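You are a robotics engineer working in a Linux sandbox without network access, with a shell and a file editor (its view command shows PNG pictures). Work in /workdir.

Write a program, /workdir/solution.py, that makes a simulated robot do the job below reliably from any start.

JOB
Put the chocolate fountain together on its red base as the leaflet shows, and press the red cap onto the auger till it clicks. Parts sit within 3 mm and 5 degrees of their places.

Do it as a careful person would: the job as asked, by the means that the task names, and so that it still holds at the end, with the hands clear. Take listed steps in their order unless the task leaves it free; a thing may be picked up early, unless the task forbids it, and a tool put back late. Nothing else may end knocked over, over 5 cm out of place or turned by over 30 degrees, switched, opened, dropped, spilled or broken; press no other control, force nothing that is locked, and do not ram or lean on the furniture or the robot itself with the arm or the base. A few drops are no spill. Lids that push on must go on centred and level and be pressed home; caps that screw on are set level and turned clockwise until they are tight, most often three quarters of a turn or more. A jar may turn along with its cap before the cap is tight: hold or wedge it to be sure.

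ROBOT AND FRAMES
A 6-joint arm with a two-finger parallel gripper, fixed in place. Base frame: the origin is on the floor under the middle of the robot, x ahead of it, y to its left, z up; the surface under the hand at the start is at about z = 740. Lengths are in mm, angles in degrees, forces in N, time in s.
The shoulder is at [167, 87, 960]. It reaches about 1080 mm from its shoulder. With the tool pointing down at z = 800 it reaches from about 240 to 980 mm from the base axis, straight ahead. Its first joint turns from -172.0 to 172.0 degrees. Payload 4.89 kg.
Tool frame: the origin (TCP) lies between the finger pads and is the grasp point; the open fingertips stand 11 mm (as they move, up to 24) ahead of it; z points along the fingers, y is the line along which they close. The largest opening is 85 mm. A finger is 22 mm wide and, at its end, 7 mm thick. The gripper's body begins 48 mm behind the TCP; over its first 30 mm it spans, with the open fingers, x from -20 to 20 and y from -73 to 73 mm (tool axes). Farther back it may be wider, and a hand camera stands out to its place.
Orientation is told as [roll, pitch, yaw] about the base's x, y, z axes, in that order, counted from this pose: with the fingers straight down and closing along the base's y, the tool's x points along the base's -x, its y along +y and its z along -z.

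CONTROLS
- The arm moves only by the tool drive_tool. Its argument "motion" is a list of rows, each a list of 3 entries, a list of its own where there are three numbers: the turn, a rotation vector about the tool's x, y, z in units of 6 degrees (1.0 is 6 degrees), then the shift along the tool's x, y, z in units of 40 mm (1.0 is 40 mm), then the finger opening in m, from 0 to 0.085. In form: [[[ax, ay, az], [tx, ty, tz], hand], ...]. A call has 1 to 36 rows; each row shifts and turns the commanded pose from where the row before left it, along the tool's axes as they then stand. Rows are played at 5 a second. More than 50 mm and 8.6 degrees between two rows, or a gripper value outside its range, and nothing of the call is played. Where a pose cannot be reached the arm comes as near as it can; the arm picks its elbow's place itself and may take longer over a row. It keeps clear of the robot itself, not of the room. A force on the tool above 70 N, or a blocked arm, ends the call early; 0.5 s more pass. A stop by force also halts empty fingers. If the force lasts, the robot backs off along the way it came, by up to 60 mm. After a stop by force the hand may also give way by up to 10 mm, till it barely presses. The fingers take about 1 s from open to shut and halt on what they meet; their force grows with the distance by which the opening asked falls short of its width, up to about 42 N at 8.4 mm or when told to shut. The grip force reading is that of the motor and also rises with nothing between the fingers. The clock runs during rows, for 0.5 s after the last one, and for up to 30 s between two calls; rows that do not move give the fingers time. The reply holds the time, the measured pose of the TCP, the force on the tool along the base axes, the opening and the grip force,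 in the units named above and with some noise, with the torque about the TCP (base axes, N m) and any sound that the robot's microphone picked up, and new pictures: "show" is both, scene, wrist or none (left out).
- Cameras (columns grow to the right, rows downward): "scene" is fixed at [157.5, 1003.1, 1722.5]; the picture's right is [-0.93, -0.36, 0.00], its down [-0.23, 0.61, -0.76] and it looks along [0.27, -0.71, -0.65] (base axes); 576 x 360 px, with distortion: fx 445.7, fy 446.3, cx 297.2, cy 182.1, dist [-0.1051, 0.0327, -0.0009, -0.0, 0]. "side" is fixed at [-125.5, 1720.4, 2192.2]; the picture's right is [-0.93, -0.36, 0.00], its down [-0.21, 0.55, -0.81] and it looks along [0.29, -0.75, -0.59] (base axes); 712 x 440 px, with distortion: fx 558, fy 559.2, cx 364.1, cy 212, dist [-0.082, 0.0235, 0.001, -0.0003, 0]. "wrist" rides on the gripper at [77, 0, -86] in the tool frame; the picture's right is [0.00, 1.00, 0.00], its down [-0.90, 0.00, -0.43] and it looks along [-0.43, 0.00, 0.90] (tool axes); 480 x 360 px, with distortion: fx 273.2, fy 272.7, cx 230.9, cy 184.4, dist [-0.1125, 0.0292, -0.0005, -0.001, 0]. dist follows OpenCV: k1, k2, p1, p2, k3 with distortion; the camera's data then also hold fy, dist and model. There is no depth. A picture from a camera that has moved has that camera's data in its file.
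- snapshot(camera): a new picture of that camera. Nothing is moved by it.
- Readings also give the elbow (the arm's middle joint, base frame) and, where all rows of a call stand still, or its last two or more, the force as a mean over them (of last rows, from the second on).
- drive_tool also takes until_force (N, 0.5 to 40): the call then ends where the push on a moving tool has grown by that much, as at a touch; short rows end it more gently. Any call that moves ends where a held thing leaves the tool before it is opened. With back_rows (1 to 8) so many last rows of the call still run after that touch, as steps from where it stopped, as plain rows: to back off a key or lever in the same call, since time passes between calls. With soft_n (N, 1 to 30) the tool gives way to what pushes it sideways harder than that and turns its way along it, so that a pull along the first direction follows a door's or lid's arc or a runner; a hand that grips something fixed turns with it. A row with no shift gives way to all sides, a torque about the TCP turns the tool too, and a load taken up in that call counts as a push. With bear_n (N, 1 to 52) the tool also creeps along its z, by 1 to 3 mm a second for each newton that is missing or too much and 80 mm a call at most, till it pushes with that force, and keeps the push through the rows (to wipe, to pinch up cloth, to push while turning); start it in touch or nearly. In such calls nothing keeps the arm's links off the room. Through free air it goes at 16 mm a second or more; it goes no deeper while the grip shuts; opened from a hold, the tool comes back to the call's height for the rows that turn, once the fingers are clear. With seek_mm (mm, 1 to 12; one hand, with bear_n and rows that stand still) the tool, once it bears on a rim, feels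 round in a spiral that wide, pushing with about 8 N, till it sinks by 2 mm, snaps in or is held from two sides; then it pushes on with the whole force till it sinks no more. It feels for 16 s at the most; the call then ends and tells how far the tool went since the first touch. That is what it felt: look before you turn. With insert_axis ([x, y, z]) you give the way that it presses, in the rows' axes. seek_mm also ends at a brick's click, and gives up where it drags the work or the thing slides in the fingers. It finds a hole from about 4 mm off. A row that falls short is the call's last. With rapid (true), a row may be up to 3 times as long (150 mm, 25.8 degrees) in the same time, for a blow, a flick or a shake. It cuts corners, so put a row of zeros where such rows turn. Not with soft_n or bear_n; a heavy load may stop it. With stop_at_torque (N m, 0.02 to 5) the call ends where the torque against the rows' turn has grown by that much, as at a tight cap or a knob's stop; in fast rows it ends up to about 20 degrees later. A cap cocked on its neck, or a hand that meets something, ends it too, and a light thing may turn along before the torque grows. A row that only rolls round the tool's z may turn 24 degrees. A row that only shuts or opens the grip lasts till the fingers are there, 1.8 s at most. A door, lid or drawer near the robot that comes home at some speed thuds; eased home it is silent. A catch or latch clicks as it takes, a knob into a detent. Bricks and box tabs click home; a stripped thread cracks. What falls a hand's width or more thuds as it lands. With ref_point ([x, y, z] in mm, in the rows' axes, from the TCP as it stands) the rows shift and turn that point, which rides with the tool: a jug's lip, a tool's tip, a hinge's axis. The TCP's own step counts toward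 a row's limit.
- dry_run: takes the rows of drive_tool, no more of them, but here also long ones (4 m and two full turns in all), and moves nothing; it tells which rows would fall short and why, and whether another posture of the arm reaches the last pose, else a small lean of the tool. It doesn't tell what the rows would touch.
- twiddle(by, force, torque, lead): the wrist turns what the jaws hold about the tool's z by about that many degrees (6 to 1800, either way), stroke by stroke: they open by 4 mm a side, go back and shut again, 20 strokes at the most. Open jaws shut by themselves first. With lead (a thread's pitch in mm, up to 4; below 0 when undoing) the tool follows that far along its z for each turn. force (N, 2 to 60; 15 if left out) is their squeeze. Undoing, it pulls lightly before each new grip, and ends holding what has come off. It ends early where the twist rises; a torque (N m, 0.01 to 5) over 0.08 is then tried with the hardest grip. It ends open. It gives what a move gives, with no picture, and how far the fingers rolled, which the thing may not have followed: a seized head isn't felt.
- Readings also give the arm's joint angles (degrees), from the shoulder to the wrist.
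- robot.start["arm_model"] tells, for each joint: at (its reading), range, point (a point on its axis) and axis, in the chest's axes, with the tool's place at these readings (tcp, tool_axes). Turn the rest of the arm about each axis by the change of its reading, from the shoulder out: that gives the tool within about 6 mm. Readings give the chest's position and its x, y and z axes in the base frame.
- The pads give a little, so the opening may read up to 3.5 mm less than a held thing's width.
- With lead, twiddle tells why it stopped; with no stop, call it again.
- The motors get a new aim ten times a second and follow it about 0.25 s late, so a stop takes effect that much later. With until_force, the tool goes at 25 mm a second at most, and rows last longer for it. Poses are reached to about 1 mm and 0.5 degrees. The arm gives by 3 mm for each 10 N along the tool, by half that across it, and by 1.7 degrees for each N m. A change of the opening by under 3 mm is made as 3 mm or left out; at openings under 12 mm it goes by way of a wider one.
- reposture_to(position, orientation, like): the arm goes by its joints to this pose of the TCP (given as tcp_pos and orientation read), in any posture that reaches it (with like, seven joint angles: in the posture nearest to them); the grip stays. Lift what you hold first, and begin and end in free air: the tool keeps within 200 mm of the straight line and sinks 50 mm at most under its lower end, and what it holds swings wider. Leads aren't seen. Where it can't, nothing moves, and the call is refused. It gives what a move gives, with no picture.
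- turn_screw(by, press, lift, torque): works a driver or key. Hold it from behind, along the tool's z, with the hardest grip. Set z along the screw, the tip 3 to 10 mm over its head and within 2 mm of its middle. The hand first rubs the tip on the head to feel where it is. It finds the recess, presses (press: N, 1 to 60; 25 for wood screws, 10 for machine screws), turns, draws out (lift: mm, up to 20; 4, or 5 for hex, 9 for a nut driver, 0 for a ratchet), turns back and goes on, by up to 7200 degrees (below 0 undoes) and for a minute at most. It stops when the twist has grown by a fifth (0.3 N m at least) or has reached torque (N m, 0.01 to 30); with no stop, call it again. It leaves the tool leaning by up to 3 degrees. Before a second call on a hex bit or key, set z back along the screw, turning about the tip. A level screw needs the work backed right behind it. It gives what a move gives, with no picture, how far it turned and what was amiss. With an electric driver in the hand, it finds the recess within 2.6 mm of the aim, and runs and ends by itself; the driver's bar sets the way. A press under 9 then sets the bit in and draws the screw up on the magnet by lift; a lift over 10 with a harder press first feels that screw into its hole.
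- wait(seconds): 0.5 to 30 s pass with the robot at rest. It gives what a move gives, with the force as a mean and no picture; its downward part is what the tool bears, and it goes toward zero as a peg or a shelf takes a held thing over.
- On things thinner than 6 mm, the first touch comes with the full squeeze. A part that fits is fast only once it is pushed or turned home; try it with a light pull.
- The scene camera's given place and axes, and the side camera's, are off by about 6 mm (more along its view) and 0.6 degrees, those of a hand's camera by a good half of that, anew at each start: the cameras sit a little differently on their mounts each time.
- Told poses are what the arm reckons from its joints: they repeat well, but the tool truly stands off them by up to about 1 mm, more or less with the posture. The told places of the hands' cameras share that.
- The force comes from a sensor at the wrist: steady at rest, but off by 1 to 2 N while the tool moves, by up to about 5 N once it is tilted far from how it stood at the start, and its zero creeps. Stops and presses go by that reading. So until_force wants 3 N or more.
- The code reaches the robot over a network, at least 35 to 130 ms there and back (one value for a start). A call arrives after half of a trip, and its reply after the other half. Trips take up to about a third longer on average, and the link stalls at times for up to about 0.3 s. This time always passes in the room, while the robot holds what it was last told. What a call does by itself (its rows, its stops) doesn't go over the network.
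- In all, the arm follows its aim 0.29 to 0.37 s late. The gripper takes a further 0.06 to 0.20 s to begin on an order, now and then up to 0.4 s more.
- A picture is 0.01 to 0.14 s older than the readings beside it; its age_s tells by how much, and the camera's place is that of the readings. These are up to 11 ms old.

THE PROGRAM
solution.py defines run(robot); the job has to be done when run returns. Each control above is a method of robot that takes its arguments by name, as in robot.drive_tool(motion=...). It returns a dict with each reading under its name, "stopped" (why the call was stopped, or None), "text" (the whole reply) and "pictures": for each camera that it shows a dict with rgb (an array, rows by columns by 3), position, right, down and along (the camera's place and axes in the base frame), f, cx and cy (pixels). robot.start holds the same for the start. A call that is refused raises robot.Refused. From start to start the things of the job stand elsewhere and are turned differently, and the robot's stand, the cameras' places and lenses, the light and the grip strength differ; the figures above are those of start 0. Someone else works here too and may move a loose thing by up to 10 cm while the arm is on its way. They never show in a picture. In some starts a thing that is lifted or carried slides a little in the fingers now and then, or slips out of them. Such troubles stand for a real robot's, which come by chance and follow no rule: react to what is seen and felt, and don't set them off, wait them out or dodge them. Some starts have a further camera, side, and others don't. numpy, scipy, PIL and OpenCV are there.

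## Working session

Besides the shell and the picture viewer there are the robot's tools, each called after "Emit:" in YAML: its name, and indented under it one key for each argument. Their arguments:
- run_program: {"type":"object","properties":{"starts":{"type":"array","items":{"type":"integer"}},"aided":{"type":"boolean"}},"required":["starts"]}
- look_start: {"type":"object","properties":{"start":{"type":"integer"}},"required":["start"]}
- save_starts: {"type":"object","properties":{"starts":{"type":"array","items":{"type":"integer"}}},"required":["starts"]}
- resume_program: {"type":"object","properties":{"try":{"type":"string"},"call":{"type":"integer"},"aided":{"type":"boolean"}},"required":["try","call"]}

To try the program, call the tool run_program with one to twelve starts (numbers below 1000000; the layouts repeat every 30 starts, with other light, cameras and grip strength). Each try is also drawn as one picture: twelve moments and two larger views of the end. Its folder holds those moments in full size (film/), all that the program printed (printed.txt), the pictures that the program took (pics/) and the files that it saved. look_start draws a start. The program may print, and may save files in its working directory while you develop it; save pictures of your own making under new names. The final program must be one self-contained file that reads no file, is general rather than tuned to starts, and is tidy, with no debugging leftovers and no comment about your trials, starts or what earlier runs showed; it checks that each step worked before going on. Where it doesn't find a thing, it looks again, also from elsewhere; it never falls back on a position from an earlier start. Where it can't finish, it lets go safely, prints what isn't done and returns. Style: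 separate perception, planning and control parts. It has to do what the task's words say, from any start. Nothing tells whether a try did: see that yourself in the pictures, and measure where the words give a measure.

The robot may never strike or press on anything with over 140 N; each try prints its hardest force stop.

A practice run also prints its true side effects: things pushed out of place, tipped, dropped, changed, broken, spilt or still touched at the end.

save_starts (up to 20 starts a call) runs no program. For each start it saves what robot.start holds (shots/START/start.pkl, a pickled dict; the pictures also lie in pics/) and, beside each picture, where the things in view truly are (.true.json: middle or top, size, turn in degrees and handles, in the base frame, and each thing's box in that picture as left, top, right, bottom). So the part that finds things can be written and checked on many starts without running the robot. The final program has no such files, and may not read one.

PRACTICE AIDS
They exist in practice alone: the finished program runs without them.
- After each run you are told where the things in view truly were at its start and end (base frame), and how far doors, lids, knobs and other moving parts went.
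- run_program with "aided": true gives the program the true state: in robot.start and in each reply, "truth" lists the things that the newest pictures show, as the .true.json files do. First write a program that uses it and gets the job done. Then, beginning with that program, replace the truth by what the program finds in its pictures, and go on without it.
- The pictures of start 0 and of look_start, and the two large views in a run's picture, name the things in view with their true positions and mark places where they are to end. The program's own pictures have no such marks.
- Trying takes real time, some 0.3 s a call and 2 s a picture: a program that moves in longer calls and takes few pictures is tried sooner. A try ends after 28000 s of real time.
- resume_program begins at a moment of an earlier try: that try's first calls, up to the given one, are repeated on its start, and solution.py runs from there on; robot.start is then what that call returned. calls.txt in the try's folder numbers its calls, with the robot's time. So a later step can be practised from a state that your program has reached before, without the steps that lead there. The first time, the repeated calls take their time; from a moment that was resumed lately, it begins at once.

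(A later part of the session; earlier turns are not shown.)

```bash
cd /workdir; wc -l src/*; grep -nE "SETBACK|DROPPED|LAY OUT|LEVEL|misfit|gap" runs/020_start401/log.txt | tail -60; tail -30 runs/020_start401/log.txt
```

```text
  102 src/00_geometry.py
  256 src/10_models.py
  260 src/20_perception.py
  110 src/22_search.py
  244 src/25_scene.py
  360 src/30_planning.py
   79 src/40_control.py
  479 src/50_job.py
 1890 total
55:misfit basin [346.74 -56.58   1.14]
69:gap -0.05 True
77:misfit basin [ 0.37 -0.6   0.91]
81:misfit auger [304.15 -67.02   1.42]
95:gap 0.31 True
103:misfit auger [1.82 0.23 1.33]
107:misfit tower [333.91 -63.99   1.31]
122:gap 0.82 True
130:misfit tower [0.69 0.16 1.07]
134:misfit large tier [ 432.54 -104.5     1.3 ]
154:gap 0.11 True
162:misfit large tier [0.79 1.03 1.17]
166:misfit middle tier [ 256.46 -131.04    1.12]
180:gap 0.49 True
188:misfit middle tier [0.74 0.39 0.91]
192:misfit small tier [ 568.52 -167.1    10.1 ]
206:gap 29.11 True
208:gap 27.6 True
215:gap -0.33 True
223:misfit small tier [ 0.93 -0.08  0.67]
227:misfit crown [ 416.81 -199.32    0.69]
241:gap 0.43 True
249:misfit crown [1.27 0.07 0.64]
253:misfit cap [ 389.03 -223.74   90.02]
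259:LAY OUT [757.32 240.35 760.  ] [ 0.3  -0.95  0.  ]
271:misfit cap [ 218.79 -210.6    89.9 ]
284:gap 0.57 True
292:misfit cap [3.35 0.03 1.64]
305:gap 0.74 True
313:misfit cap [3.82 0.88 4.76]
325:gap 10.1 True
327:gap 9.73 True
334:gap 0.72 True
342:misfit cap [3.59 1.07 1.76]
354:gap 3.32 True
356:gap 3.31 True
364:misfit cap [4.21 0.73 1.08]
376:gap 10.62 True
378:gap 10.21 True
385:gap 1.09 True
393:misfit cap [3.14 1.17 3.92]
406:gap 10.42 True
408:gap 10.42 True
415:gap 1.95 True
423:misfit cap [3.27 0.64 1.43]
436:gap 1.58 True
444:misfit cap [3.74 0.74 1.63]
457:gap 1.89 True
465:misfit cap [3.2  0.91 5.42]
478:gap 0.67 True
486:misfit cap [3.58 0.67 2.47]
498:gap 1.26 True
506:misfit cap [ 3.52 -0.02  1.59]
519:gap 0.75 True
527:misfit cap [4.03 0.57 1.46]
540:gap 9.54 True
542:gap 0.43 True
550:misfit cap [4.12 0.9  1.56]
563:gap 9.43 True
565:gap 0.61 True
   #278 1060.6 8 {'until_force': 5.0} [545.8, 296.7, 998.9] [-0.6, -0.6, 16.8] F [-0.1, 0.5, 0.2] w 21.6 stopped in row 6: the force on the tool changed by as much as was asked; the commanded pose now lies on the ro 
gap 9.54 True
   #279 1062.3 5 {'until_force': 10.0} [546.7, 296.4, 989.8] [-0.6, -0.6, 16.8] F [0.0, 0.2, 1.4] w 21.6 stopped in row 5: the force on the tool changed by as much as was asked; the commanded pose now lies on the ro 
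gap 0.43 True
   #280 1063.9 3  [545.6, 296.1, 989.7] [-0.6, -0.6, 16.8] F [-0.1, 0.4, -0.2] w 30.4  
   #281 1065.9 6  [544.5, 296.7, 1045.1] [-0.6, -0.6, 16.8] F [-0.2, 0.2, -0.7] w 30.4  
   #282 1068.5 9  [567.1, 339.1, 1038.9] [-23.1, 2.4, 25.2] F [-0.1, -1.0, 0.5] w 85.1  
   #283 1071.1 9  [594.8, 288.3, 1037.7] [22.4, 2.4, 31.8] F [-0.6, 1.7, -1.3] w 85.1  
  stack 0.51 [-0.07  0.01 -0.01]
  seated/free 0.15 0.5
inspect cap [549.45 294.76 967.19] [-0.01 -0.02  1.  ] [0.47 0.51] moved [ 3.73 -1.61  0.97]
misfit cap [4.12 0.9  1.56]
   #284 1095.0 9  [548.4, 293.3, 1044.5] [0.8, -0.9, 19.3] F [0.1, 0.3, -0.6] w 35.6  
pre-grasp 0.48 [-0.17 -0.15 -0.05] slant [ 0.  0. -1.] 2.61
   #285 1098.6 14 {'until_force': 5.0} [549.6, 293.6, 990.0] [0.8, -0.9, 19.3] F [-0.2, 0.5, 0.0] w 35.6  
   #286 1100.6 3  [549.5, 293.7, 990.2] [0.8, -0.9, 19.3] F [-0.3, 0.7, 0.5] w 22.0  
   #287 1102.0 3  [549.2, 294.6, 1012.2] [0.8, -0.9, 19.3] F [-0.2, 0.1, -0.9] w 22.0  
   #288 1104.2 6  [544.6, 296.2, 1012.8] [-1.0, -2.1, 38.0] F [0.2, 0.1, -0.6] w 21.6  
  slid 0.43
load [0.01 0.   0.5 ] 0.0
  stack 0.49 [ 0.04 -0.04  0.22]
hover 2.97 [-0.01 -0.   -0.5 ] [0. 0. 0.]
   #289 1105.5 1  [544.6, 296.2, 1012.8] [-1.0, -2.1, 38.0] F [0.1, 0.1, -0.7] w 21.6  
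   #290 1107.4 8 {'until_force': 5.0} [544.8, 296.3, 999.2] [-1.0, -2.1, 38.0] F [-0.5, 0.3, 0.1] w 21.6 stopped in row 6: the force on the tool changed by as much as was asked; the commanded pose now lies on the ro 
gap 9.43 True
   #291 1109.2 5 {'until_force': 10.0} [545.8, 295.9, 990.4] [-1.0, -2.1, 38.0] F [-0.5, 0.2, 0.9] w 21.6 stopped in row 5: the force on the tool changed by as much as was asked; the commanded pose now lies on the ro 
gap 0.61 True
   #292 1110.7 3  [545.8, 295.9, 990.4] [-1.0, -2.1, 38.0] F [-0.2, 0.2, -0.3] w 30.4  
   #293 1112.7 6  [543.0, 295.3, 1045.3] [-1.0, -2.1, 38.0] F [0.0, 0.1, -0.6] w 30.4  
cpu 339.94
```

```bash
cd /workdir; cat src/50_job.py
```

```text
class Pilot:
    """Takes the hand, and what it holds, about by clear ways."""

    def __init__(self, arm, scene, planner):
        self.arm, self.scene, self.planner, self.grip = arm, scene, planner, None

    @property
    def obstacles(self):
        return self.scene.things(self.grip.part) if self.grip else self.scene.things()

    def route_to(self, tool, opening=None):
        load, width = (self.grip.load, self.grip.width) if self.grip else (None, opening or self.arm.opening)
        return self.planner.route(self.arm.aim, tool, width, self.obstacles, load)

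    def look_from(self, path):
        if path is None:
            raise Setback("there is no clear way for the arm")
        view = self.arm.look(path)
        if view is None:
            raise Setback("the arm was stopped on its way")
        return view

    def look_at(self, target, way, distance, spin=0, body=None):
        """A picture of the target, if possible from a place where no other thing hides the body."""
        if self.planner.clearance(self.arm.aim, FULL_OPENING, self.obstacles) > 8:
            self.arm.opening = FULL_OPENING
        others = [thing for thing in self.obstacles if body and np.hypot(*(thing.middle - body.middle)[:2]) > 15]
        for blockers in (others, []):
            for tool in self.planner.viewpoints(target, way, distance, self.obstacles, spin):
                eye = origin_of(tool @ self.arm.mount.pose)
                if not any(thing.hides(body.point(body.shape.height)[None], eye)[0] for thing in blockers):
                    path = self.route_to(tool)
                    if path:
                        return self.look_from(path)
        raise Setback("there is no place to look from")


# ======================================================================================
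# The job: looking
# ======================================================================================

WORK_AREAS = ((700, 100), (620, -200), (620, 380), (480, 100))
# Looks at the board: the place on it, and the bearing and slant of the camera from there.
OVERVIEW = tuple((ahead, side * aside, 180, 14) for ahead, side in ((-70, 1), (110, -1)) for aside in (-290, 0, 290))
WIDE_VIEW = ((-200, -430, 135, 25), (-200, -140, 90, 25), (-200, 140, 270, 25), (-200, 430, 225, 25),
             (140, 480, 240, 25), (160, 160, 120, 35), (160, -160, 240, 35), (140, -480, 120, 25))
# Looks at the base: the bearing and slant of the camera, and the twist of the hand.
CALIBRATION_LOOKS = ((180, 30, 0), (110, 25, 70), (30, 12, 135), (0, 0, 0), (250, 28, -70), (200, 10, -135))


class Surveyor:
    """Takes the pictures by which the scene is learnt and kept up to date."""

    def __init__(self, pilot):
        self.pilot, self.scene = pilot, pilot.scene
        self.last_seen = {}    # where the parts were that have gone since
        self.misses = 0        # how many close looks in a row have not shown their part

    def overview(self, looks):
        board = self.scene.board.pose
        return [self.pilot.look_at(mapped(board, np.array([ahead, aside, 0])), axis_of(leaning(bearing, slant)), 420)
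                for ahead, aside, bearing, slant in looks]

    def views_round(self, point, bearings, slant, distance):
        return [self.pilot.look_at(point, axis_of(leaning(azimuth_of(point) + bearing, slant)), distance)
                for bearing in bearings]

    def close_views(self, body):
        """Two pictures from close by; after a miss they are taken from other sides."""
        home = heading(azimuth_of(body.middle) + (180, 130, 230)[self.misses % 3])
        if abs(body.axis[2]) < 0.3:
            ways = [Z + side * body.axis + 0.3 * home * bool(self.misses) for side in (0.7, -0.7)]
        else:
            middle = unit(Z + body.axis * np.sign(body.axis[2]) + 0.4 * home)
            ways = [middle + side * np.cross(Z, home) for side in (0.42, -0.42)]
        ways.sort(key=lambda way: -way @ (origin_of(self.pilot.arm.aim) - body.middle))
        return [self.pilot.look_at(body.middle, unit(way), 150 + 1.2 * body.extent, body=body) for way in ways]

    def survey(self):
        """Find the board, the leaflet and the parts."""
        scene, views = self.scene, []
        for x, y in WORK_AREAS:
            views += self.views_round(np.array([x, y, TABLE_Z]), [180], 20, 560)
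            if scene.find_board(views, (x, y)):
                break
        else:
            raise Setback("the board is not to be seen")
        views = []
        for looks in (OVERVIEW, WIDE_VIEW):
            if BASE not in scene.parts:
                views += self.overview(looks)
                scene.find_furniture(views)
                scene.search(BASE, views)
        if BASE not in scene.parts:
            raise Setback("the base is not to be seen")
        self.calibrate()
        scene.find_furniture(views)
        for part in SEARCH_ORDER:
            scene.search(part, views)
        if AUGER in scene.parts:
            scene.fixtures[PEG_SHAPE] = Body(PEG_SHAPE, scene.parts[AUGER].pose)
        if len(scene.parts) < len(ORDER):
            scene.update(views + self.overview(WIDE_VIEW))
        scene.clutter = 0.0

    def calibrate(self):
        """Look at the base with the hand turned in many ways, and so learn how the camera sits."""
        scene, mount = self.scene, self.pilot.arm.mount
        base, told = scene.parts[BASE], mount.pose
        views = [self.pilot.look_at(base.point(60), axis_of(leaning(azimuth_of(base.middle) + bearing, slant)), 270, twist)
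                 for bearing, slant, twist in CALIBRATION_LOOKS]
        others = scene.things(BASE)
        rough = best_matches([base], views, lattice((9, 9, 9), 3.0), 3.0)
        base = fit(rough, views, others, reaches=(10, 8, 6, 4, 4, 3, 2, 2, 1.5, 1.5), calibrate=True)[0]
        supports = [support_in(view, base, others) for view in views]
        log('calibrated', origin_of(mount.pose), base.middle, angle_between(base.axis, Z), np.array(supports))
        log('MOUNT', mount.pose.tolist())
        if min(supports) < SEEN:
            mount.pose = told
            del scene.parts[BASE]
            raise Setback("the base did not keep still for the calibration")
        scene.parts[BASE] = base
        scene.stand_upright()

    def lose(self, part, place):
        """Note that the part is no longer at the place where it was."""
        self.last_seen.setdefault(part, place)
        if part is not BASE:
            del self.scene.parts[part]

    def inspect(self, part):
        """Measure the part from close by; gives the views."""
        if part not in self.scene.parts:
            self.misses += 2
            raise Setback(f"the {part.name} is not to be found")
        for _ in range(4):
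            views = self.close_views(self.scene.parts[part])
            if self.scene.measure(part, views):
                self.misses = 0
                self.last_seen.pop(part, None)
                return views
            self.misses += 1
            if not self.scene.glimpse(part, views[-1]):
                self.scene.missed.append((part, self.scene.parts[part].middle))
                self.lose(part, self.scene.parts[part].middle)
                raise Setback(f"the {part.name} is not where it was")
        raise Setback(f"the {part.name} does not lie still")

    def take_stock(self):
        """Look over the table anew, and after repeated misses from more sides."""
        scene, views = self.scene, []
        scene.clutter = max((part.shape.height for part in ORDER if part not in scene.parts), default=0.0)
        for place in self.last_seen.values():
            views += self.views_round(np.array([*place[:2], BOARD_Z]), (120, 240), 20, 380)
        views += self.overview(OVERVIEW)
        if self.misses > 1:
            views += self.overview(WIDE_VIEW) + self.views_round(scene.stack[0].point(90), (90, 180, 270), 50, 330)
        scene.update(views)
        scene.clutter = 0.0
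        scene.follow_stack(self.close_views(scene.stack[-1]), scene.things(*scene.built), reach=6)


# ======================================================================================
# The job: handling
# ======================================================================================

HOME = 2.0    # the gap over its place at which a part is down


class Fitter:
    """Takes the parts, and puts them on the fountain or back on the board."""

    def __init__(self, pilot, surveyor):
        self.pilot, self.surveyor = pilot, surveyor
        self.arm, self.scene, self.planner = pilot.arm, pilot.scene, pilot.planner

    @property
    def grip(self):
        return self.pilot.grip

    @property
    def holding(self):
        return abs(self.arm.width - self.grip.width) < 4

    @property
    def held(self):
        return self.grip.load.moved(self.arm.tool)

    def take(self, move, views):
        """Grip a part and lift it."""
        arm, scene, grip = self.arm, self.scene, move.grip
        planned, others = scene.parts[grip.part], scene.things(grip.part)
        path = self.pilot.route_to(move.before, max(arm.opening, move.opening))
        arm.opening = move.opening
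        view = self.pilot.look_from(path)
        body = fit([planned], [*views, view], others)[0]
        support = support_in(view, body, others)
        log('pre-grasp', support, body.middle - planned.middle, 'slant', grip.load.axis, move.cost)
        if support < min(0.8 * SEEN, 0.6 * planned.support):
            self.surveyor.lose(grip.part, planned.middle)
            raise Setback(f"the {grip.part.name} has moved")
        scene.parts[grip.part] = body
        tool = shift(body.middle - planned.middle) @ move.tool
        arm.touch(tool, GUARDED)
        if np.linalg.norm(origin_of(arm.tool - tool)) < 3:
            arm.set_fingers(0)
        if arm.opening or abs(arm.width - grip.width) > 3:
            self.planner.failed.append(tool)
            arm.set_fingers(move.opening)
            arm.drive([move.before], SLOW)
            raise Setback(f"the fingers did not close on the {grip.part.name}")
        self.pilot.grip = replace(grip, load=centred(body.moved(inverse(arm.tool)), grip.load), hung=-arm.tool[2, :3])
        if not arm.drive([shift(origin_of(move.after - move.tool)) @ arm.aim], SLOW):
            raise Setback(f"the {grip.part.name} did not come up")

    def check_load(self, view):
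        """See how the load sits in the fingers; tells whether the view shows that."""
        if not self.holding:
            raise Setback(f"the {self.grip.part.name} has slipped out")
        load = held_body(view, self.grip.load, self.grip.hung, self.pilot.obstacles)
        if load:
            log('load', load.middle - self.grip.load.middle, angle_between(load.axis, self.grip.load.axis))
            self.pilot.grip = replace(self.grip, load=load)
        return load is not None

    def tool_for(self, goal):
        """The tool pose, turned the least from the present one, that puts the load at goal."""
        load = self.grip.load.pose
        return aligned(self.arm.aim @ load, goal.axis, origin_of(goal.pose)) @ inverse(load)

    def release(self, body):
        """Let go of the load, which then stands as body."""
        arm, grip = self.arm, self.grip
        arm.set_fingers(grip.width + SCANT_ROOM)
        self.scene.parts[grip.part], self.pilot.grip = body, None
        if grip.by_skirt:
            arm.opening = 30.0
        arm.drive(withdrawal(grip, arm.aim), SLOW)

    def set_down(self, goal):
        """Lower the load, which hangs over goal, until it stands, and let go of it."""
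        self.check_load(self.pilot.look_from([]))
        tool = self.tool_for(goal)
        if not self.arm.drive([shift(max(self.held.middle[2] - goal.middle[2], HOVER) * Z) @ tool], SLOW):
            raise Setback("the arm was stopped on its way")
        self.arm.touch(shift(-np.clip(self.planner.headroom(tool, self.grip.width), 5, 12) * Z) @ tool, GUARDED)
        body = replace(self.held, shape=self.grip.part.shape)
        if self.grip.part.skirt and body.axis[2] > 0:
            body = toppled(body)
        self.release(body.moved(shift((lowest_point(goal) - lowest_point(body)) * Z)))

    def carry_to(self, goals):
        """Set the load down at the first of the goals that it can be brought to."""
        for goal in goals:
            move = self.planner.leaving(self.grip, goal, LIFT * Z)
            path = move and self.pilot.route_to(move.before)
            if path:
                self.pilot.look_from(path)
                return self.set_down(goal)
        raise Setback(f"there is no place for the {self.grip.part.name}")

    def free_hand(self):
        """Put back what is still held, or note where it has slipped out."""
        self.arm.drive(rest=3)
        part = self.grip.part
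        if not self.holding:
            log('DROPPED at', self.held.middle)
            self.surveyor.lose(part, self.held.middle)
            self.pilot.grip = None
        elif part is BASE:
            self.set_down(self.scene.parts[BASE])
        else:
            home = self.scene.parts[part]
            stood_free = self.scene.misfit(part)[0] > BASIN_SHAPE.radius and home.axis[2] > 0.9
            self.carry_to([*([home] if stood_free else []), *self.planner.resting_places(part, part.rests)])

    def let_go(self):
        """As a last resort, lower the load where it is until it rests on something, and open the fingers."""
        self.arm.touch(shift((TABLE_Z - self.held.skin[:, 2].min()) * Z) @ self.arm.aim, GUARDED)
        self.release(self.held)

    def confirm_stack(self, view, hover):
        """Check that the fountain is under the load, with a look from farther off if need be."""
        if self.scene.follow_stack([view], [self.held], slack=1.8):
            return
        path = next(filter(None, map(self.pilot.route_to, self.planner.vantage_points(view, hover, self.grip.load))), None)
        if not self.scene.follow_stack([self.pilot.look_from(path)], [self.held], reach=6, slack=1.8):
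            raise Setback("the fountain is not where it was")

    def line_up(self):
        """Bring the load over its place on the fountain."""
        part = self.grip.part
        for attempt in range(4):
            goal = self.scene.place_of(part)
            rise = goal.axis * (part.entry + HOVER)
            move = self.planner.leaving(self.grip, goal, rise)
            if move is None:
                raise Setback(f"the {part.name} can't be put on as it is held")
            view = self.pilot.look_from(self.pilot.route_to(move.before))
            if not self.check_load(view):
                raise Setback(f"the {part.name} has turned in the fingers")
            if attempt == 0:
                self.confirm_stack(view, move.before)
            hover = shift(rise) @ self.tool_for(self.scene.place_of(part))
            off = inverse(self.arm.aim) @ hover
            log('hover', move.cost, origin_of(off), rotation_of(off))
            if np.linalg.norm(origin_of(off)) < 8 and np.linalg.norm(rotation_of(off)) < 4:
                self.arm.drive([hover], SLOW)
                return
        raise Setback(f"the {part.name} keeps slipping")

    def lower(self):
        """Lower the load down the fountain's axis; tells whether it got to its place."""
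        arm, part = self.arm, self.grip.part
        goal = self.scene.place_of(part)

        def gap():
            return (origin_of(self.held.pose) - origin_of(goal.pose)) @ goal.axis

        def push(force):
            met = arm.touch(shift(-(gap() + 5 + force / 2) * goal.axis) @ arm.aim, GUARDED, force)
            log('gap', gap(), met)
            return met and self.holding

        if not push(TOUCH) or gap() > HOME and not push(2 * TOUCH):
            return False
        if gap() > part.guided:
            self.check_load(self.pilot.look_from([]))
        if gap() > part.guided:
            arm.feel(-goal.axis)
            return push(TOUCH) and gap() < part.guided
        return True

    def put_on(self):
        """Put the load on the fountain; if it slips out on its way down, it may well fall into its place."""
        part = self.grip.part
        for _ in range(3):
            self.line_up()
            hover, self.arm.clicked = self.arm.aim, False
            if self.lower() or not self.holding:
                return self.release(self.scene.place_of(part))
            self.arm.drive([hover], SLOW)
        raise Setback(f"the {part.name} does not go on")

    def press_cap(self):
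        """Press on the cap with the shut fingertips, harder and harder, until it clicks."""
        arm, cap = self.arm, self.scene.parts[CAP]
        top = cap.point(CAP_SHAPE.height + fingertip(0))
        tool = aligned(turn(azimuth_of(top) * Z) @ TOOL_DOWN, -cap.axis, top)
        path = self.pilot.route_to(backed_off(tool, 30))
        arm.opening = 0
        if not self.scene.follow_stack([self.pilot.look_from(path)], [], slack=np.inf):
            raise Setback("the fountain is not where it was")
        if arm.touch(backed_off(tool, -8), CREEP):
            for force in (15, 25, 35, 44, 52):
                if not arm.clicked:
                    arm.drive(rest=8, bear_n=force)
        arm.drive([backed_off(tool, 60)], SLOW)
        if not arm.clicked:
            raise Setback("the cap has not clicked")


# ======================================================================================
# The job: its steps
# ======================================================================================

SETBACKS = 9    # after so many in one step the job is given up
ROUNDS = 14     # and after so many goes at one step


class Job:
    def __init__(self, robot):
        self.arm, self.scene = Arm(robot), Scene()
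        self.planner = Planner(robot.start, self.scene, self.arm.mount)
        self.pilot = Pilot(self.arm, self.scene, self.planner)
        self.surveyor = Surveyor(self.pilot)
        self.fitter = Fitter(self.pilot, self.surveyor)
        self.surveyed = self.in_doubt = self.checked = False
        self.nudges = 0

    def survey(self):
        self.surveyor.survey()
        self.surveyed = True

    def level_base(self):
        """Stand the base, which is perched on the board's edge, firmly on the board."""
        views = self.surveyor.inspect(BASE)
        self.scene.stand_upright()
        goal = self.planner.firm_place()
        move = goal and self.planner.taking(next(side_grips(BASE)), HOVER * Z)
        self.nudges += 1
        if move:
            log('LEVEL', origin_of(goal.pose), self.scene.inset(origin_of(self.scene.parts[BASE].pose)), self.scene.inset(origin_of(goal.pose)))
            self.fitter.take(move, views)
            self.fitter.set_down(goal)
            self.surveyor.inspect(BASE)
            self.scene.stand_upright()

    def install(self):
        """Look at the next part: count it in if it is in its place, else bring it there."""
        scene, part = self.scene, self.scene.next_part
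        views = self.surveyor.inspect(part)
        log('misfit', part.name, np.array(scene.misfit(part)))
        if scene.is_seated(part):
            return scene.add_to_stack(part)
        move, goal = self.planner.fetching(part)
        if not move:
            raise Setback(f"the {part.name} is out of the fingers' reach")
        self.fitter.take(move, views)
        if goal:
            log('LAY OUT', goal.middle, goal.axis)
            self.fitter.carry_to([goal])
        else:
            self.fitter.put_on()

    def check(self):
        """See that the fountain stands with the cap on it, and take the hand away."""
        self.surveyor.misses = 0
        views = self.surveyor.close_views(self.scene.parts[CAP])
        if not (self.scene.measure(CAP, views) and self.scene.is_seated(CAP)):
            self.scene.built.pop()
            raise Setback("the cap is not in its place")
        log('final', np.array(self.scene.misfit(CAP)))
        self.checked = True

    def next_step(self):
        """What is to be done next, in words and as a function; None when the job is done."""
        part = self.scene.next_part
        if not self.surveyed:
            return "finding the parts", self.survey
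        if part is BASIN and self.nudges < 3 and self.planner.firm_place():
            return "standing the base level", self.level_base
        if part:
            return f"putting on the {part.name}", self.install
        if not self.arm.clicked:
            return "pressing the cap home", self.fitter.press_cap
        return None if self.checked else ("checking the fountain", self.check)

    def recover(self):
        """After a setback: get the hand free, and see how things stand."""
        if self.pilot.grip:
            self.fitter.free_hand()
        if self.surveyed:
            self.surveyor.take_stock()
        self.in_doubt = False

    def give_up(self, task, reason):
        """Let go safely, and tell what is left."""
        for way_out in (self.fitter.free_hand, self.fitter.let_go):
            with suppress(Setback):
                if self.pilot.grip:
                    way_out()
        left = [part.name for part in ORDER if part not in self.scene.built]
        print(f"Not done: gave up {task}, as {reason}. Not in place: {', '.join(left) or 'nothing'}.",
              "" if self.arm.clicked and not left else "The cap is not pressed home.")

    def run(self):
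        rounds, setbacks, reason = Counter(), Counter(), "it does not stay so"
        while step := self.next_step():
            task, work = step
            if rounds[task] == ROUNDS or setbacks[task] == SETBACKS:
                return self.give_up(task, reason)
            try:
                if self.in_doubt:
                    self.recover()
                else:
                    rounds[task] += 1
                    work()
            except Setback as setback:
                log('SETBACK', setback)
                self.in_doubt, reason = True, setback
                setbacks[task] += 1
        print("The fountain is put together, and its cap has clicked home.")


def run(robot):
    Job(robot).run()
```

```bash
cd /workdir; cat src/00_geometry.py src/10_models.py
```

```text
"""Assemble the chocolate fountain on its red base and press the cap onto the auger.

The file has five parts: geometry and models, perception, planning, control and the job.
Lengths are in mm, angles in degrees, forces in N.  A pose is a 4 x 4 matrix; a part's pose
has its origin in the middle of the part's underside and its z along the part's axis.
"""
from collections import Counter
from contextlib import suppress
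from copy import copy
from dataclasses import dataclass, replace
from functools import cache, cached_property
from itertools import product

import cv2
import numpy as np
from scipy.spatial.transform import Rotation

# ======================================================================================
# Geometry
# ======================================================================================

X, Y, Z = np.eye(3)


def log(*a):
    pass


def unit(v):
    return v / np.maximum(np.linalg.norm(v, axis=-1, keepdims=True), 1e-12)


def frame(axes=np.eye(3), origin=(0, 0, 0)):
    pose = np.eye(4)
    pose[:3, :3], pose[:3, 3] = axes, origin
    return pose


def shift(offset):
    return frame(origin=offset)


def turn(rotation_vector, about=(0, 0, 0)):
    """The rotation by a rotation vector (degrees) about a point."""
    axes = Rotation.from_rotvec(rotation_vector, degrees=True).as_matrix()
    return frame(axes, about - axes @ about)


def inverse(pose):
    return frame(pose[:3, :3].T, -pose[:3, :3].T @ pose[:3, 3])


def mapped(pose, points):
    return points @ pose[:3, :3].T + pose[:3, 3]


def origin_of(pose):
    return pose[:3, 3]


def axis_of(pose):
    return pose[:3, 2]


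def rotation_of(pose):
    return Rotation.from_matrix(pose[:3, :3]).as_rotvec(degrees=True)


def angle_between(a, b):
    return np.degrees(np.arctan2(np.linalg.norm(np.cross(a, b)), a @ b))


def heading(azimuth):
    return np.array([np.cos(np.radians(azimuth)), np.sin(np.radians(azimuth)), 0.0])


def azimuth_of(v):
    return np.degrees(np.arctan2(v[1], v[0]))


def leaning(azimuth, tilt):
    """The rotation that tips the z axis by tilt towards azimuth."""
    return turn(tilt * heading(azimuth + 90))


def aligned(pose, axis, origin=(0, 0, 0)):
    """The pose, turned the least so that its z lies along axis, and put at origin."""
    swing = unit(np.cross(axis_of(pose), axis)) * angle_between(axis_of(pose), axis)
    return frame((turn(swing) @ pose)[:3, :3], origin)


def tippings(step, most=180.0):
    """Rotations that tip the z axis every way by up to most, about step apart."""
    counts = {tilt: round(360 * np.sin(np.radians(tilt)) / step) or 1 for tilt in np.arange(0, most + 0.1, step)}
    return np.array([leaning(360 * k / count, tilt) for tilt, count in counts.items() for k in range(count)])


def lattice(reach, step):
    """Offsets on a regular grid that spans -reach to reach along each axis."""
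    counts = np.round(np.asarray(reach) / step).astype(int)
    return np.stack(np.meshgrid(*(np.arange(-n, n + 1) * step for n in counts)), -1).reshape(-1, 3)


# ======================================================================================
# Models of the parts, the furniture and the hand
# ======================================================================================

TABLE_Z = 740.0
BOARD_THICKNESS = 9.0
BOARD_Z = TABLE_Z + BOARD_THICKNESS

# How a corner of a profile shows in a picture: only as an outline, always, as the edge of a dark hole,
# as the edge of a bore that is dark while the part stands on the board, or not at all.
SMOOTH, CREASE, HOLE, BORE, UNSEEN = range(5)


class Solid:
    """A solid of revolution; its profile (radius, height, mark) runs anticlockwise."""

    def __init__(self, profile, tone="colour"):
        self.r, self.z, self.mark = np.array(profile, float).T
        self.tone = tone
        dr, dz = np.roll(self.r, -1) - self.r, np.roll(self.z, -1) - self.z
        self.length = np.hypot(dr, dz)
        self.tr, self.tz = dr / self.length, dz / self.length
        self.convex = np.roll(self.tr, 1) * self.tz - np.roll(self.tz, 1) * self.tr > 0
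        self.radius, self.height = self.r.max(), self.z.max()
        self.middle = Z * self.height / 2
        self.flip = turn(180 * X, self.middle)
        self.lookalikes = [self.flip]    # motions that change little of its picture

    @cached_property
    def plain(self):
        """The solid as it shows in the hand or on the fountain."""
        solid = copy(self)
        solid.mark = np.where(self.mark == BORE, UNSEEN, self.mark)
        return solid

    def rings(self, spacing):
        """Corner index and angle of evenly spaced points on the corners' circles."""
        counts = np.where(self.r > 0, np.maximum(2 * np.pi * self.r / spacing, 10), 0).astype(int)
        corner = np.repeat(np.arange(len(counts)), counts)
        return corner, np.concatenate([np.arange(n) * 2 * np.pi / max(n, 1) for n in counts])

    def contour(self, eye, spacing):
        """Points where edges would show from eye, their tangents, and the way to their bright side."""
        distance, bearing = np.hypot(eye[0], eye[1]) + 1e-9, np.arctan2(eye[1], eye[0])
        corner, angle = self.rings(spacing)
        r, z, mark = self.r[corner], self.z[corner], self.mark[corner]
        before, after = (self.tz[side] * (distance * np.cos(angle - bearing) - r) - self.tr[side] * (eye[2] - z) > 0
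                         for side in (corner - 1, corner))
        outline = (before != after) & self.convex[corner]
        from_inside = (mark >= HOLE) & ((eye[2] - z) * (z - self.height / 2) < 0)
        keep = (mark != UNSEEN) & ~from_inside & (outline | (mark != SMOOTH) & (before | after))
        out = np.stack([np.cos(angle), np.sin(angle), 0 * angle], -1)[keep]
        pieces = [(out * r[keep, None] + Z * z[keep, None], np.cross(Z, out), out * (mark[keep, None] >= HOLE))]
        for side in np.flatnonzero(self.tz > 0.1):
            cosine = (self.r[side] + self.tr[side] / self.tz[side] * (eye[2] - self.z[side])) / distance
            if abs(cosine) < 1:
                count = max(int(self.length[side] / spacing), 1)
                run = (np.arange(count)[:, None] + 0.5) * self.length[side] / count
                for sign in (-1, 1):
                    out = heading(np.degrees(bearing + sign * np.arccos(cosine)))
                    tangent = out * self.tr[side] + Z * self.tz[side]
                    points = out * self.r[side] + Z * self.z[side] + run * tangent
                    pieces.append((points, tangent + 0 * points, 0 * points))
        return tuple(np.concatenate(column) for column in zip(*pieces))

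    def hides(self, points, eye):
        """Which of the points lie behind the solid's surface as seen from eye."""
        ray = unit(eye - points)
        x, y, z, dx, dy, dz = np.hstack([points, ray]).T[:, :, None]
        level, slope = self.tz * self.r + self.tr * (z - self.z), self.tr * dz
        a = self.tz ** 2 * (dx * dx + dy * dy) - slope ** 2 + 1e-12
        b = self.tz ** 2 * (x * dx + y * dy) - level * slope
        c = self.tz ** 2 * (x * x + y * y) - level ** 2
        root = np.sqrt(np.maximum(b * b - a * c, 0))
        t = np.stack([(root - b) / a, (-root - b) / a])
        dr, dh = np.hypot(x + t * dx, y + t * dy) - self.r, z + t * dz - self.z
        run, off = dr * self.tr + dh * self.tz, dr * self.tz - dh * self.tr
        return ((t > 0.7) & (run > 0) & (run < self.length) & (np.abs(off) < 0.02)).any(axis=(0, 2))

    def distance(self, points):
        """How far the points are from the surface."""
        dr, dz = np.hypot(points[:, :1], points[:, 1:2]) - self.r, points[:, 2:] - self.z
        run = np.clip(dr * self.tr + dz * self.tz, 0, self.length)
        return np.hypot(dr - run * self.tr, dz - run * self.tz).min(axis=1)

    @cached_property
    def skin(self):
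        """Points some 5 mm apart all over the surface."""
        circles = []
        for r, z, tr, tz, length in zip(self.r, self.z, self.tr, self.tz, self.length):
            for run in np.arange(0, length, 5.0):
                angle = np.linspace(0, 2 * np.pi, int(1.3 * (r + run * tr)) + 1, endpoint=False)
                circles.append(np.stack([(r + run * tr) * np.cos(angle), (r + run * tr) * np.sin(angle),
                                         0 * angle + z + run * tz], -1))
        return np.concatenate(circles)


class Screw(Solid):
    """A solid of revolution with a right-handed flight wound round it."""

    def __init__(self, profile, radius, pitch, start, end):
        super().__init__(profile)
        self.radius, self.pitch, self.start, self.end = radius, pitch, start, end
        self.lookalikes = [turn(flip * X, Z * (start + end) / 2) @ shift(laps * pitch * Z)
                           for flip in (0, 180) for laps in (-1, 0, 1) if flip or laps]

    def flight(self, spacing):
        turns = (self.end - self.start) / self.pitch
        angle = np.arange(0, 2 * np.pi * turns, spacing / self.radius)
        out = np.stack([np.cos(angle), np.sin(angle), 0 * angle], -1)
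        rise = self.pitch / (2 * np.pi)
        return out * self.radius + Z * (self.start + rise * angle[:, None]), unit(np.cross(Z, out) * self.radius + Z * rise)

    def contour(self, eye, spacing):
        points, tangents = self.flight(spacing)
        return tuple(np.concatenate(pair) for pair in zip(super().contour(eye, spacing), (points, tangents, 0 * points)))

    def hides(self, points, eye):
        ray = unit(eye - points)
        a = (ray[:, :2] ** 2).sum(1) + 1e-9
        b = (points * ray)[:, :2].sum(1)
        root = np.sqrt(np.maximum(b * b - a * ((points[:, :2] ** 2).sum(1) - self.radius ** 2), 0))
        enter, leave = np.maximum((-b - root) / a, 1.0), (root - b) / a
        chord = points[:, None] + np.linspace(enter, leave, 12).T[:, :, None] * ray[:, None]
        wound = np.unwrap(np.arctan2(chord[..., 1], chord[..., 0])) / (2 * np.pi)
        lap = np.floor((chord[..., 2] - self.start) / self.pitch - wound)
        among = (chord[:, 1:, 2] > self.start) & (chord[:, 1:, 2] < self.end)
        return super().hides(points, eye) | (leave > enter) & ((np.diff(lap) != 0) & among).any(1)

    def distance(self, points):
        beside = np.hypot(points[:, 0], points[:, 1]) - self.radius
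        beyond = np.maximum(self.start - points[:, 2], points[:, 2] - self.end)
        return np.minimum(super().distance(points), np.hypot(np.maximum(beside, 0), np.maximum(beyond, 0)))

    @cached_property
    def skin(self):
        return np.concatenate([super().skin, self.flight(4.0)[0]])


class Panel:
    """A flat rectangle, given by its middle and two half sides; framed if wood is seen all round it."""

    tone = "wood"

    def __init__(self, middle, half_a, half_b, framed):
        self.middle, self.halves = np.array(middle, float), np.array([half_a, half_b], float)
        self.radius, self.framed = np.linalg.norm(self.halves.sum(0)), framed

    def contour(self, eye, spacing):
        pieces = []
        for (across, along), sign in product((self.halves, self.halves[::-1]), (-1, 1)):
            run = np.linspace(-0.93, 0.93, int(2 * np.linalg.norm(along) / spacing) + 2)[:, None]
            points = self.middle + sign * across + run * along
            pieces.append((points, unit(along) + 0 * points, self.framed * sign * unit(across) + 0 * points))
        return tuple(np.concatenate(column) for column in zip(*pieces))

    def hides(self, points, eye):
        normal = np.cross(*self.halves)
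        share = (self.middle - points) @ normal / ((eye - points) @ normal)
        hit = points + share[:, None] * (eye - points) - self.middle
        return (share > 0.01) & (share < 1) & (np.abs(hit @ np.linalg.pinv(self.halves)) < 1).all(1)

    @cached_property
    def skin(self):
        runs = (np.linspace(-1, 1, int(np.linalg.norm(half) / 4)) for half in self.halves)
        return self.middle + np.stack(np.meshgrid(*runs), -1).reshape(-1, 2) @ self.halves


def tier_shape(bore, radius):
    collar, span = bore + 3, radius - bore - 3
    return Solid([(bore + 0.1, 15.3, CREASE), (radius - 0.56 * span, 11.7, UNSEEN), (radius - 0.22 * span, 7.7, UNSEEN),
                  (radius - 2.2, 0, UNSEEN), (radius, 0, CREASE),
                  (radius - 0.04 * span, 4.8, SMOOTH), (radius - 0.17 * span, 9.2, SMOOTH),
                  (radius - 0.55 * span, 13.5, SMOOTH), (collar, 16.4, CREASE), (collar, 29, SMOOTH),
                  (collar - 0.9, 30, CREASE), (bore - 0.2, 30, BORE)])


BASE_SHAPE = Solid([(0, 0, UNSEEN), (63, 0, UNSEEN), (64.3, 11, SMOOTH), (62, 28.3, SMOOTH), (57, 58, SMOOTH),
                    (55.6, 58.1, CREASE), (56, 61, CREASE), (11.7, 62, HOLE), (11.8, 66.3, SMOOTH),
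                    (8.7, 70, SMOOTH), (4, 70, SMOOTH), (4, 84.2, SMOOTH), (2, 88, SMOOTH), (0, 88, UNSEEN)])
BASIN_SHAPE = Solid([(12.3, 0, UNSEEN), (60, 0, SMOOTH), (80, 35, SMOOTH), (81, 36, CREASE), (75.7, 36, CREASE),
                     (58, 3, UNSEEN), (29.3, 3, SMOOTH), (29.3, 26.4, CREASE), (27.3, 26.4, HOLE),
                     (26, 20, UNSEEN), (26, 3, UNSEEN), (12.3, 3, CREASE)])
AUGER_SHAPE = Screw([(0, 0, UNSEEN), (7.7, 0, SMOOTH), (8, 21, SMOOTH), (5, 26, SMOOTH), (5, 132, SMOOTH),
                     (9, 137, SMOOTH), (9, 141, CREASE), (3.9, 141, CREASE), (3.9, 150.2, SMOOTH),
                     (2.6, 152, CREASE), (0, 152, UNSEEN)], radius=12, pitch=20, start=10, end=130)
TOWER_SHAPE = Solid([(23, 0, UNSEEN), (25.4, 0, SMOOTH), (25.4, 58, CREASE), (22.4, 58, UNSEEN),
                     (22.4, 85, SMOOTH), (21.6, 86, CREASE), (19.4, 86, UNSEEN), (19.4, 113, SMOOTH),
                     (18.6, 114, CREASE), (16.4, 114, UNSEEN), (16.4, 141, SMOOTH), (15.8, 142, CREASE),
                     (14.2, 142, HOLE), (14.2, 50, UNSEEN)])
CROWN_SHAPE = Solid([(18.8, 0, CREASE), (20.5, 0, CREASE), (20.5, 8, UNSEEN), (27.1, 12, CREASE), (27.1, 22, CREASE),
                     (25.7, 22, CREASE), (25.7, 13.5, UNSEEN), (13.3, 9.3, CREASE), (18.8, 8.8, UNSEEN)])
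CAP_SHAPE = Solid([(5.5, 0, CREASE), (11, 0, CREASE), (11, 24.8, SMOOTH), (8.4, 28, CREASE), (0, 28, UNSEEN),
                   (0, 14, UNSEEN), (4.3, 14, UNSEEN), (4.3, 1.5, UNSEEN)])
PEG_SHAPE = Solid([(0, 0, UNSEEN), (4, 0, UNSEEN), (4, 20, UNSEEN), (0, 20, UNSEEN)])    # the auger stands on it
BOARD = Panel((0, 0, BOARD_THICKNESS / 2), (140, 0, 0), (0, 380, 0), framed=True)
LEAFLET = Panel((76, 0, 133), (76, 0, 131), (0, 210, 0), framed=False)


@dataclass(frozen=True, eq=False)
class Part:
    """A part of the fountain; heights are along its axis."""

    name: str
    shape: Solid
    seat: float             # height of its place over the underside of the base
    entry: float            # how far over its place it comes clear of the parts below
    guided: float           # how far over its place it can't catch on anything any more
    holds: tuple            # where it may be gripped: the height that the fingers reach down to, and the diameter
    upended: tuple = ()     # the same for the part upside down
    skirt: float = 0.0      # the slope of its skirt, if that may be pinched
    tilt: float = 15.0      # by how much it may well lean before it is touched
    rests: tuple = (0,)     # the tilts at which it may be left on the board, the best first


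ON_EDGE = (0, 33, 41, 49, 57, 63)    # tilts from which a tier settles upright

BASE = Part("base", BASE_SHAPE, 0, 0, 0, ((72, 8),))
BASIN = Part("basin", BASIN_SHAPE, 62, 26, 5.5, ((8, 58.4),))
AUGER = Part("auger", AUGER_SHAPE, 70, 19, 12, ((112, 24), (85, 24)), ((112, 24), (75, 24)), rests=(90,))
TOWER = Part("tower", TOWER_SHAPE, 66, 156, 15, ((118, 32.8), (90, 38.8)), ((112, 50.8), (90, 50.8)), tilt=60, rests=(0, 86))
LARGE_TIER = Part("large tier", tier_shape(23, 60.3), 108, 114, 20, ((19, 52),), skirt=29, rests=ON_EDGE)
MIDDLE_TIER = Part("middle tier", tier_shape(20, 49.3), 136, 86, 20, ((19, 46),), skirt=37, rests=ON_EDGE)
SMALL_TIER = Part("small tier", tier_shape(17, 38.3), 163.5, 59, 20, ((19, 40),), skirt=45, rests=(*ON_EDGE, 126))
CROWN = Part("crown", CROWN_SHAPE, 200, 22, 5.5, ((10, 54),), ((13, 41), (1, 54)), rests=(0, 64, 75, 85))
CAP = Part("cap", CAP_SHAPE, 212, 11, 6, ((9, 22), (12.5, 22)), ((9, 22), (16, 22)), tilt=90, rests=(90,))
ORDER = (BASE, BASIN, AUGER, TOWER, LARGE_TIER, MIDDLE_TIER, SMALL_TIER, CROWN, CAP)

FULL_OPENING = 85.0
FINGER_HALF_WIDTH = 11.0
TOOL_DOWN = turn(180 * Y)


def fingertip(opening):
    """How far the fingertips stand ahead of the TCP; the fingers swing on parallel links."""
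    return np.sqrt(57.5 ** 2 - (opening / 2 - 5.5) ** 2) - 33


def finger_boxes(opening):
    """Boxes (low corner, high corner) in the tool frame that enclose both fingers."""
    inner, tip = opening / 2, fingertip(opening)
    boxes = np.array([[(-11, inner, tip - 38), (11, inner + 7.5, tip)],
                      [(-9, inner + 5, tip - 40), (9, inner + 14, tip - 14)],
                      [(-19, inner + 1, tip - 60), (19, inner + 22, tip - 36)],
                      [(-20, inner / 2 + 6, -80), (20, inner + 32, tip - 52)]])
    return np.concatenate([boxes, np.sort(boxes * (1, -1, 1), axis=1)])


HAND_BOXES = np.array([[(-20, -38, -80), (20, 38, -48)],       # palm
                       [(-40, -40, -200), (40, 40, -78)],      # body and flange
                       [(-58, -22, -135), (-30, 22, -85)],     # connector
                       [(30, -12, -135), (80, 12, -95)],       # camera bracket
                       [(58, -20, -122), (104, 20, -76)]])     # camera

HOUSING_RADIUS = 62.0                                          # of the wrist joints
```

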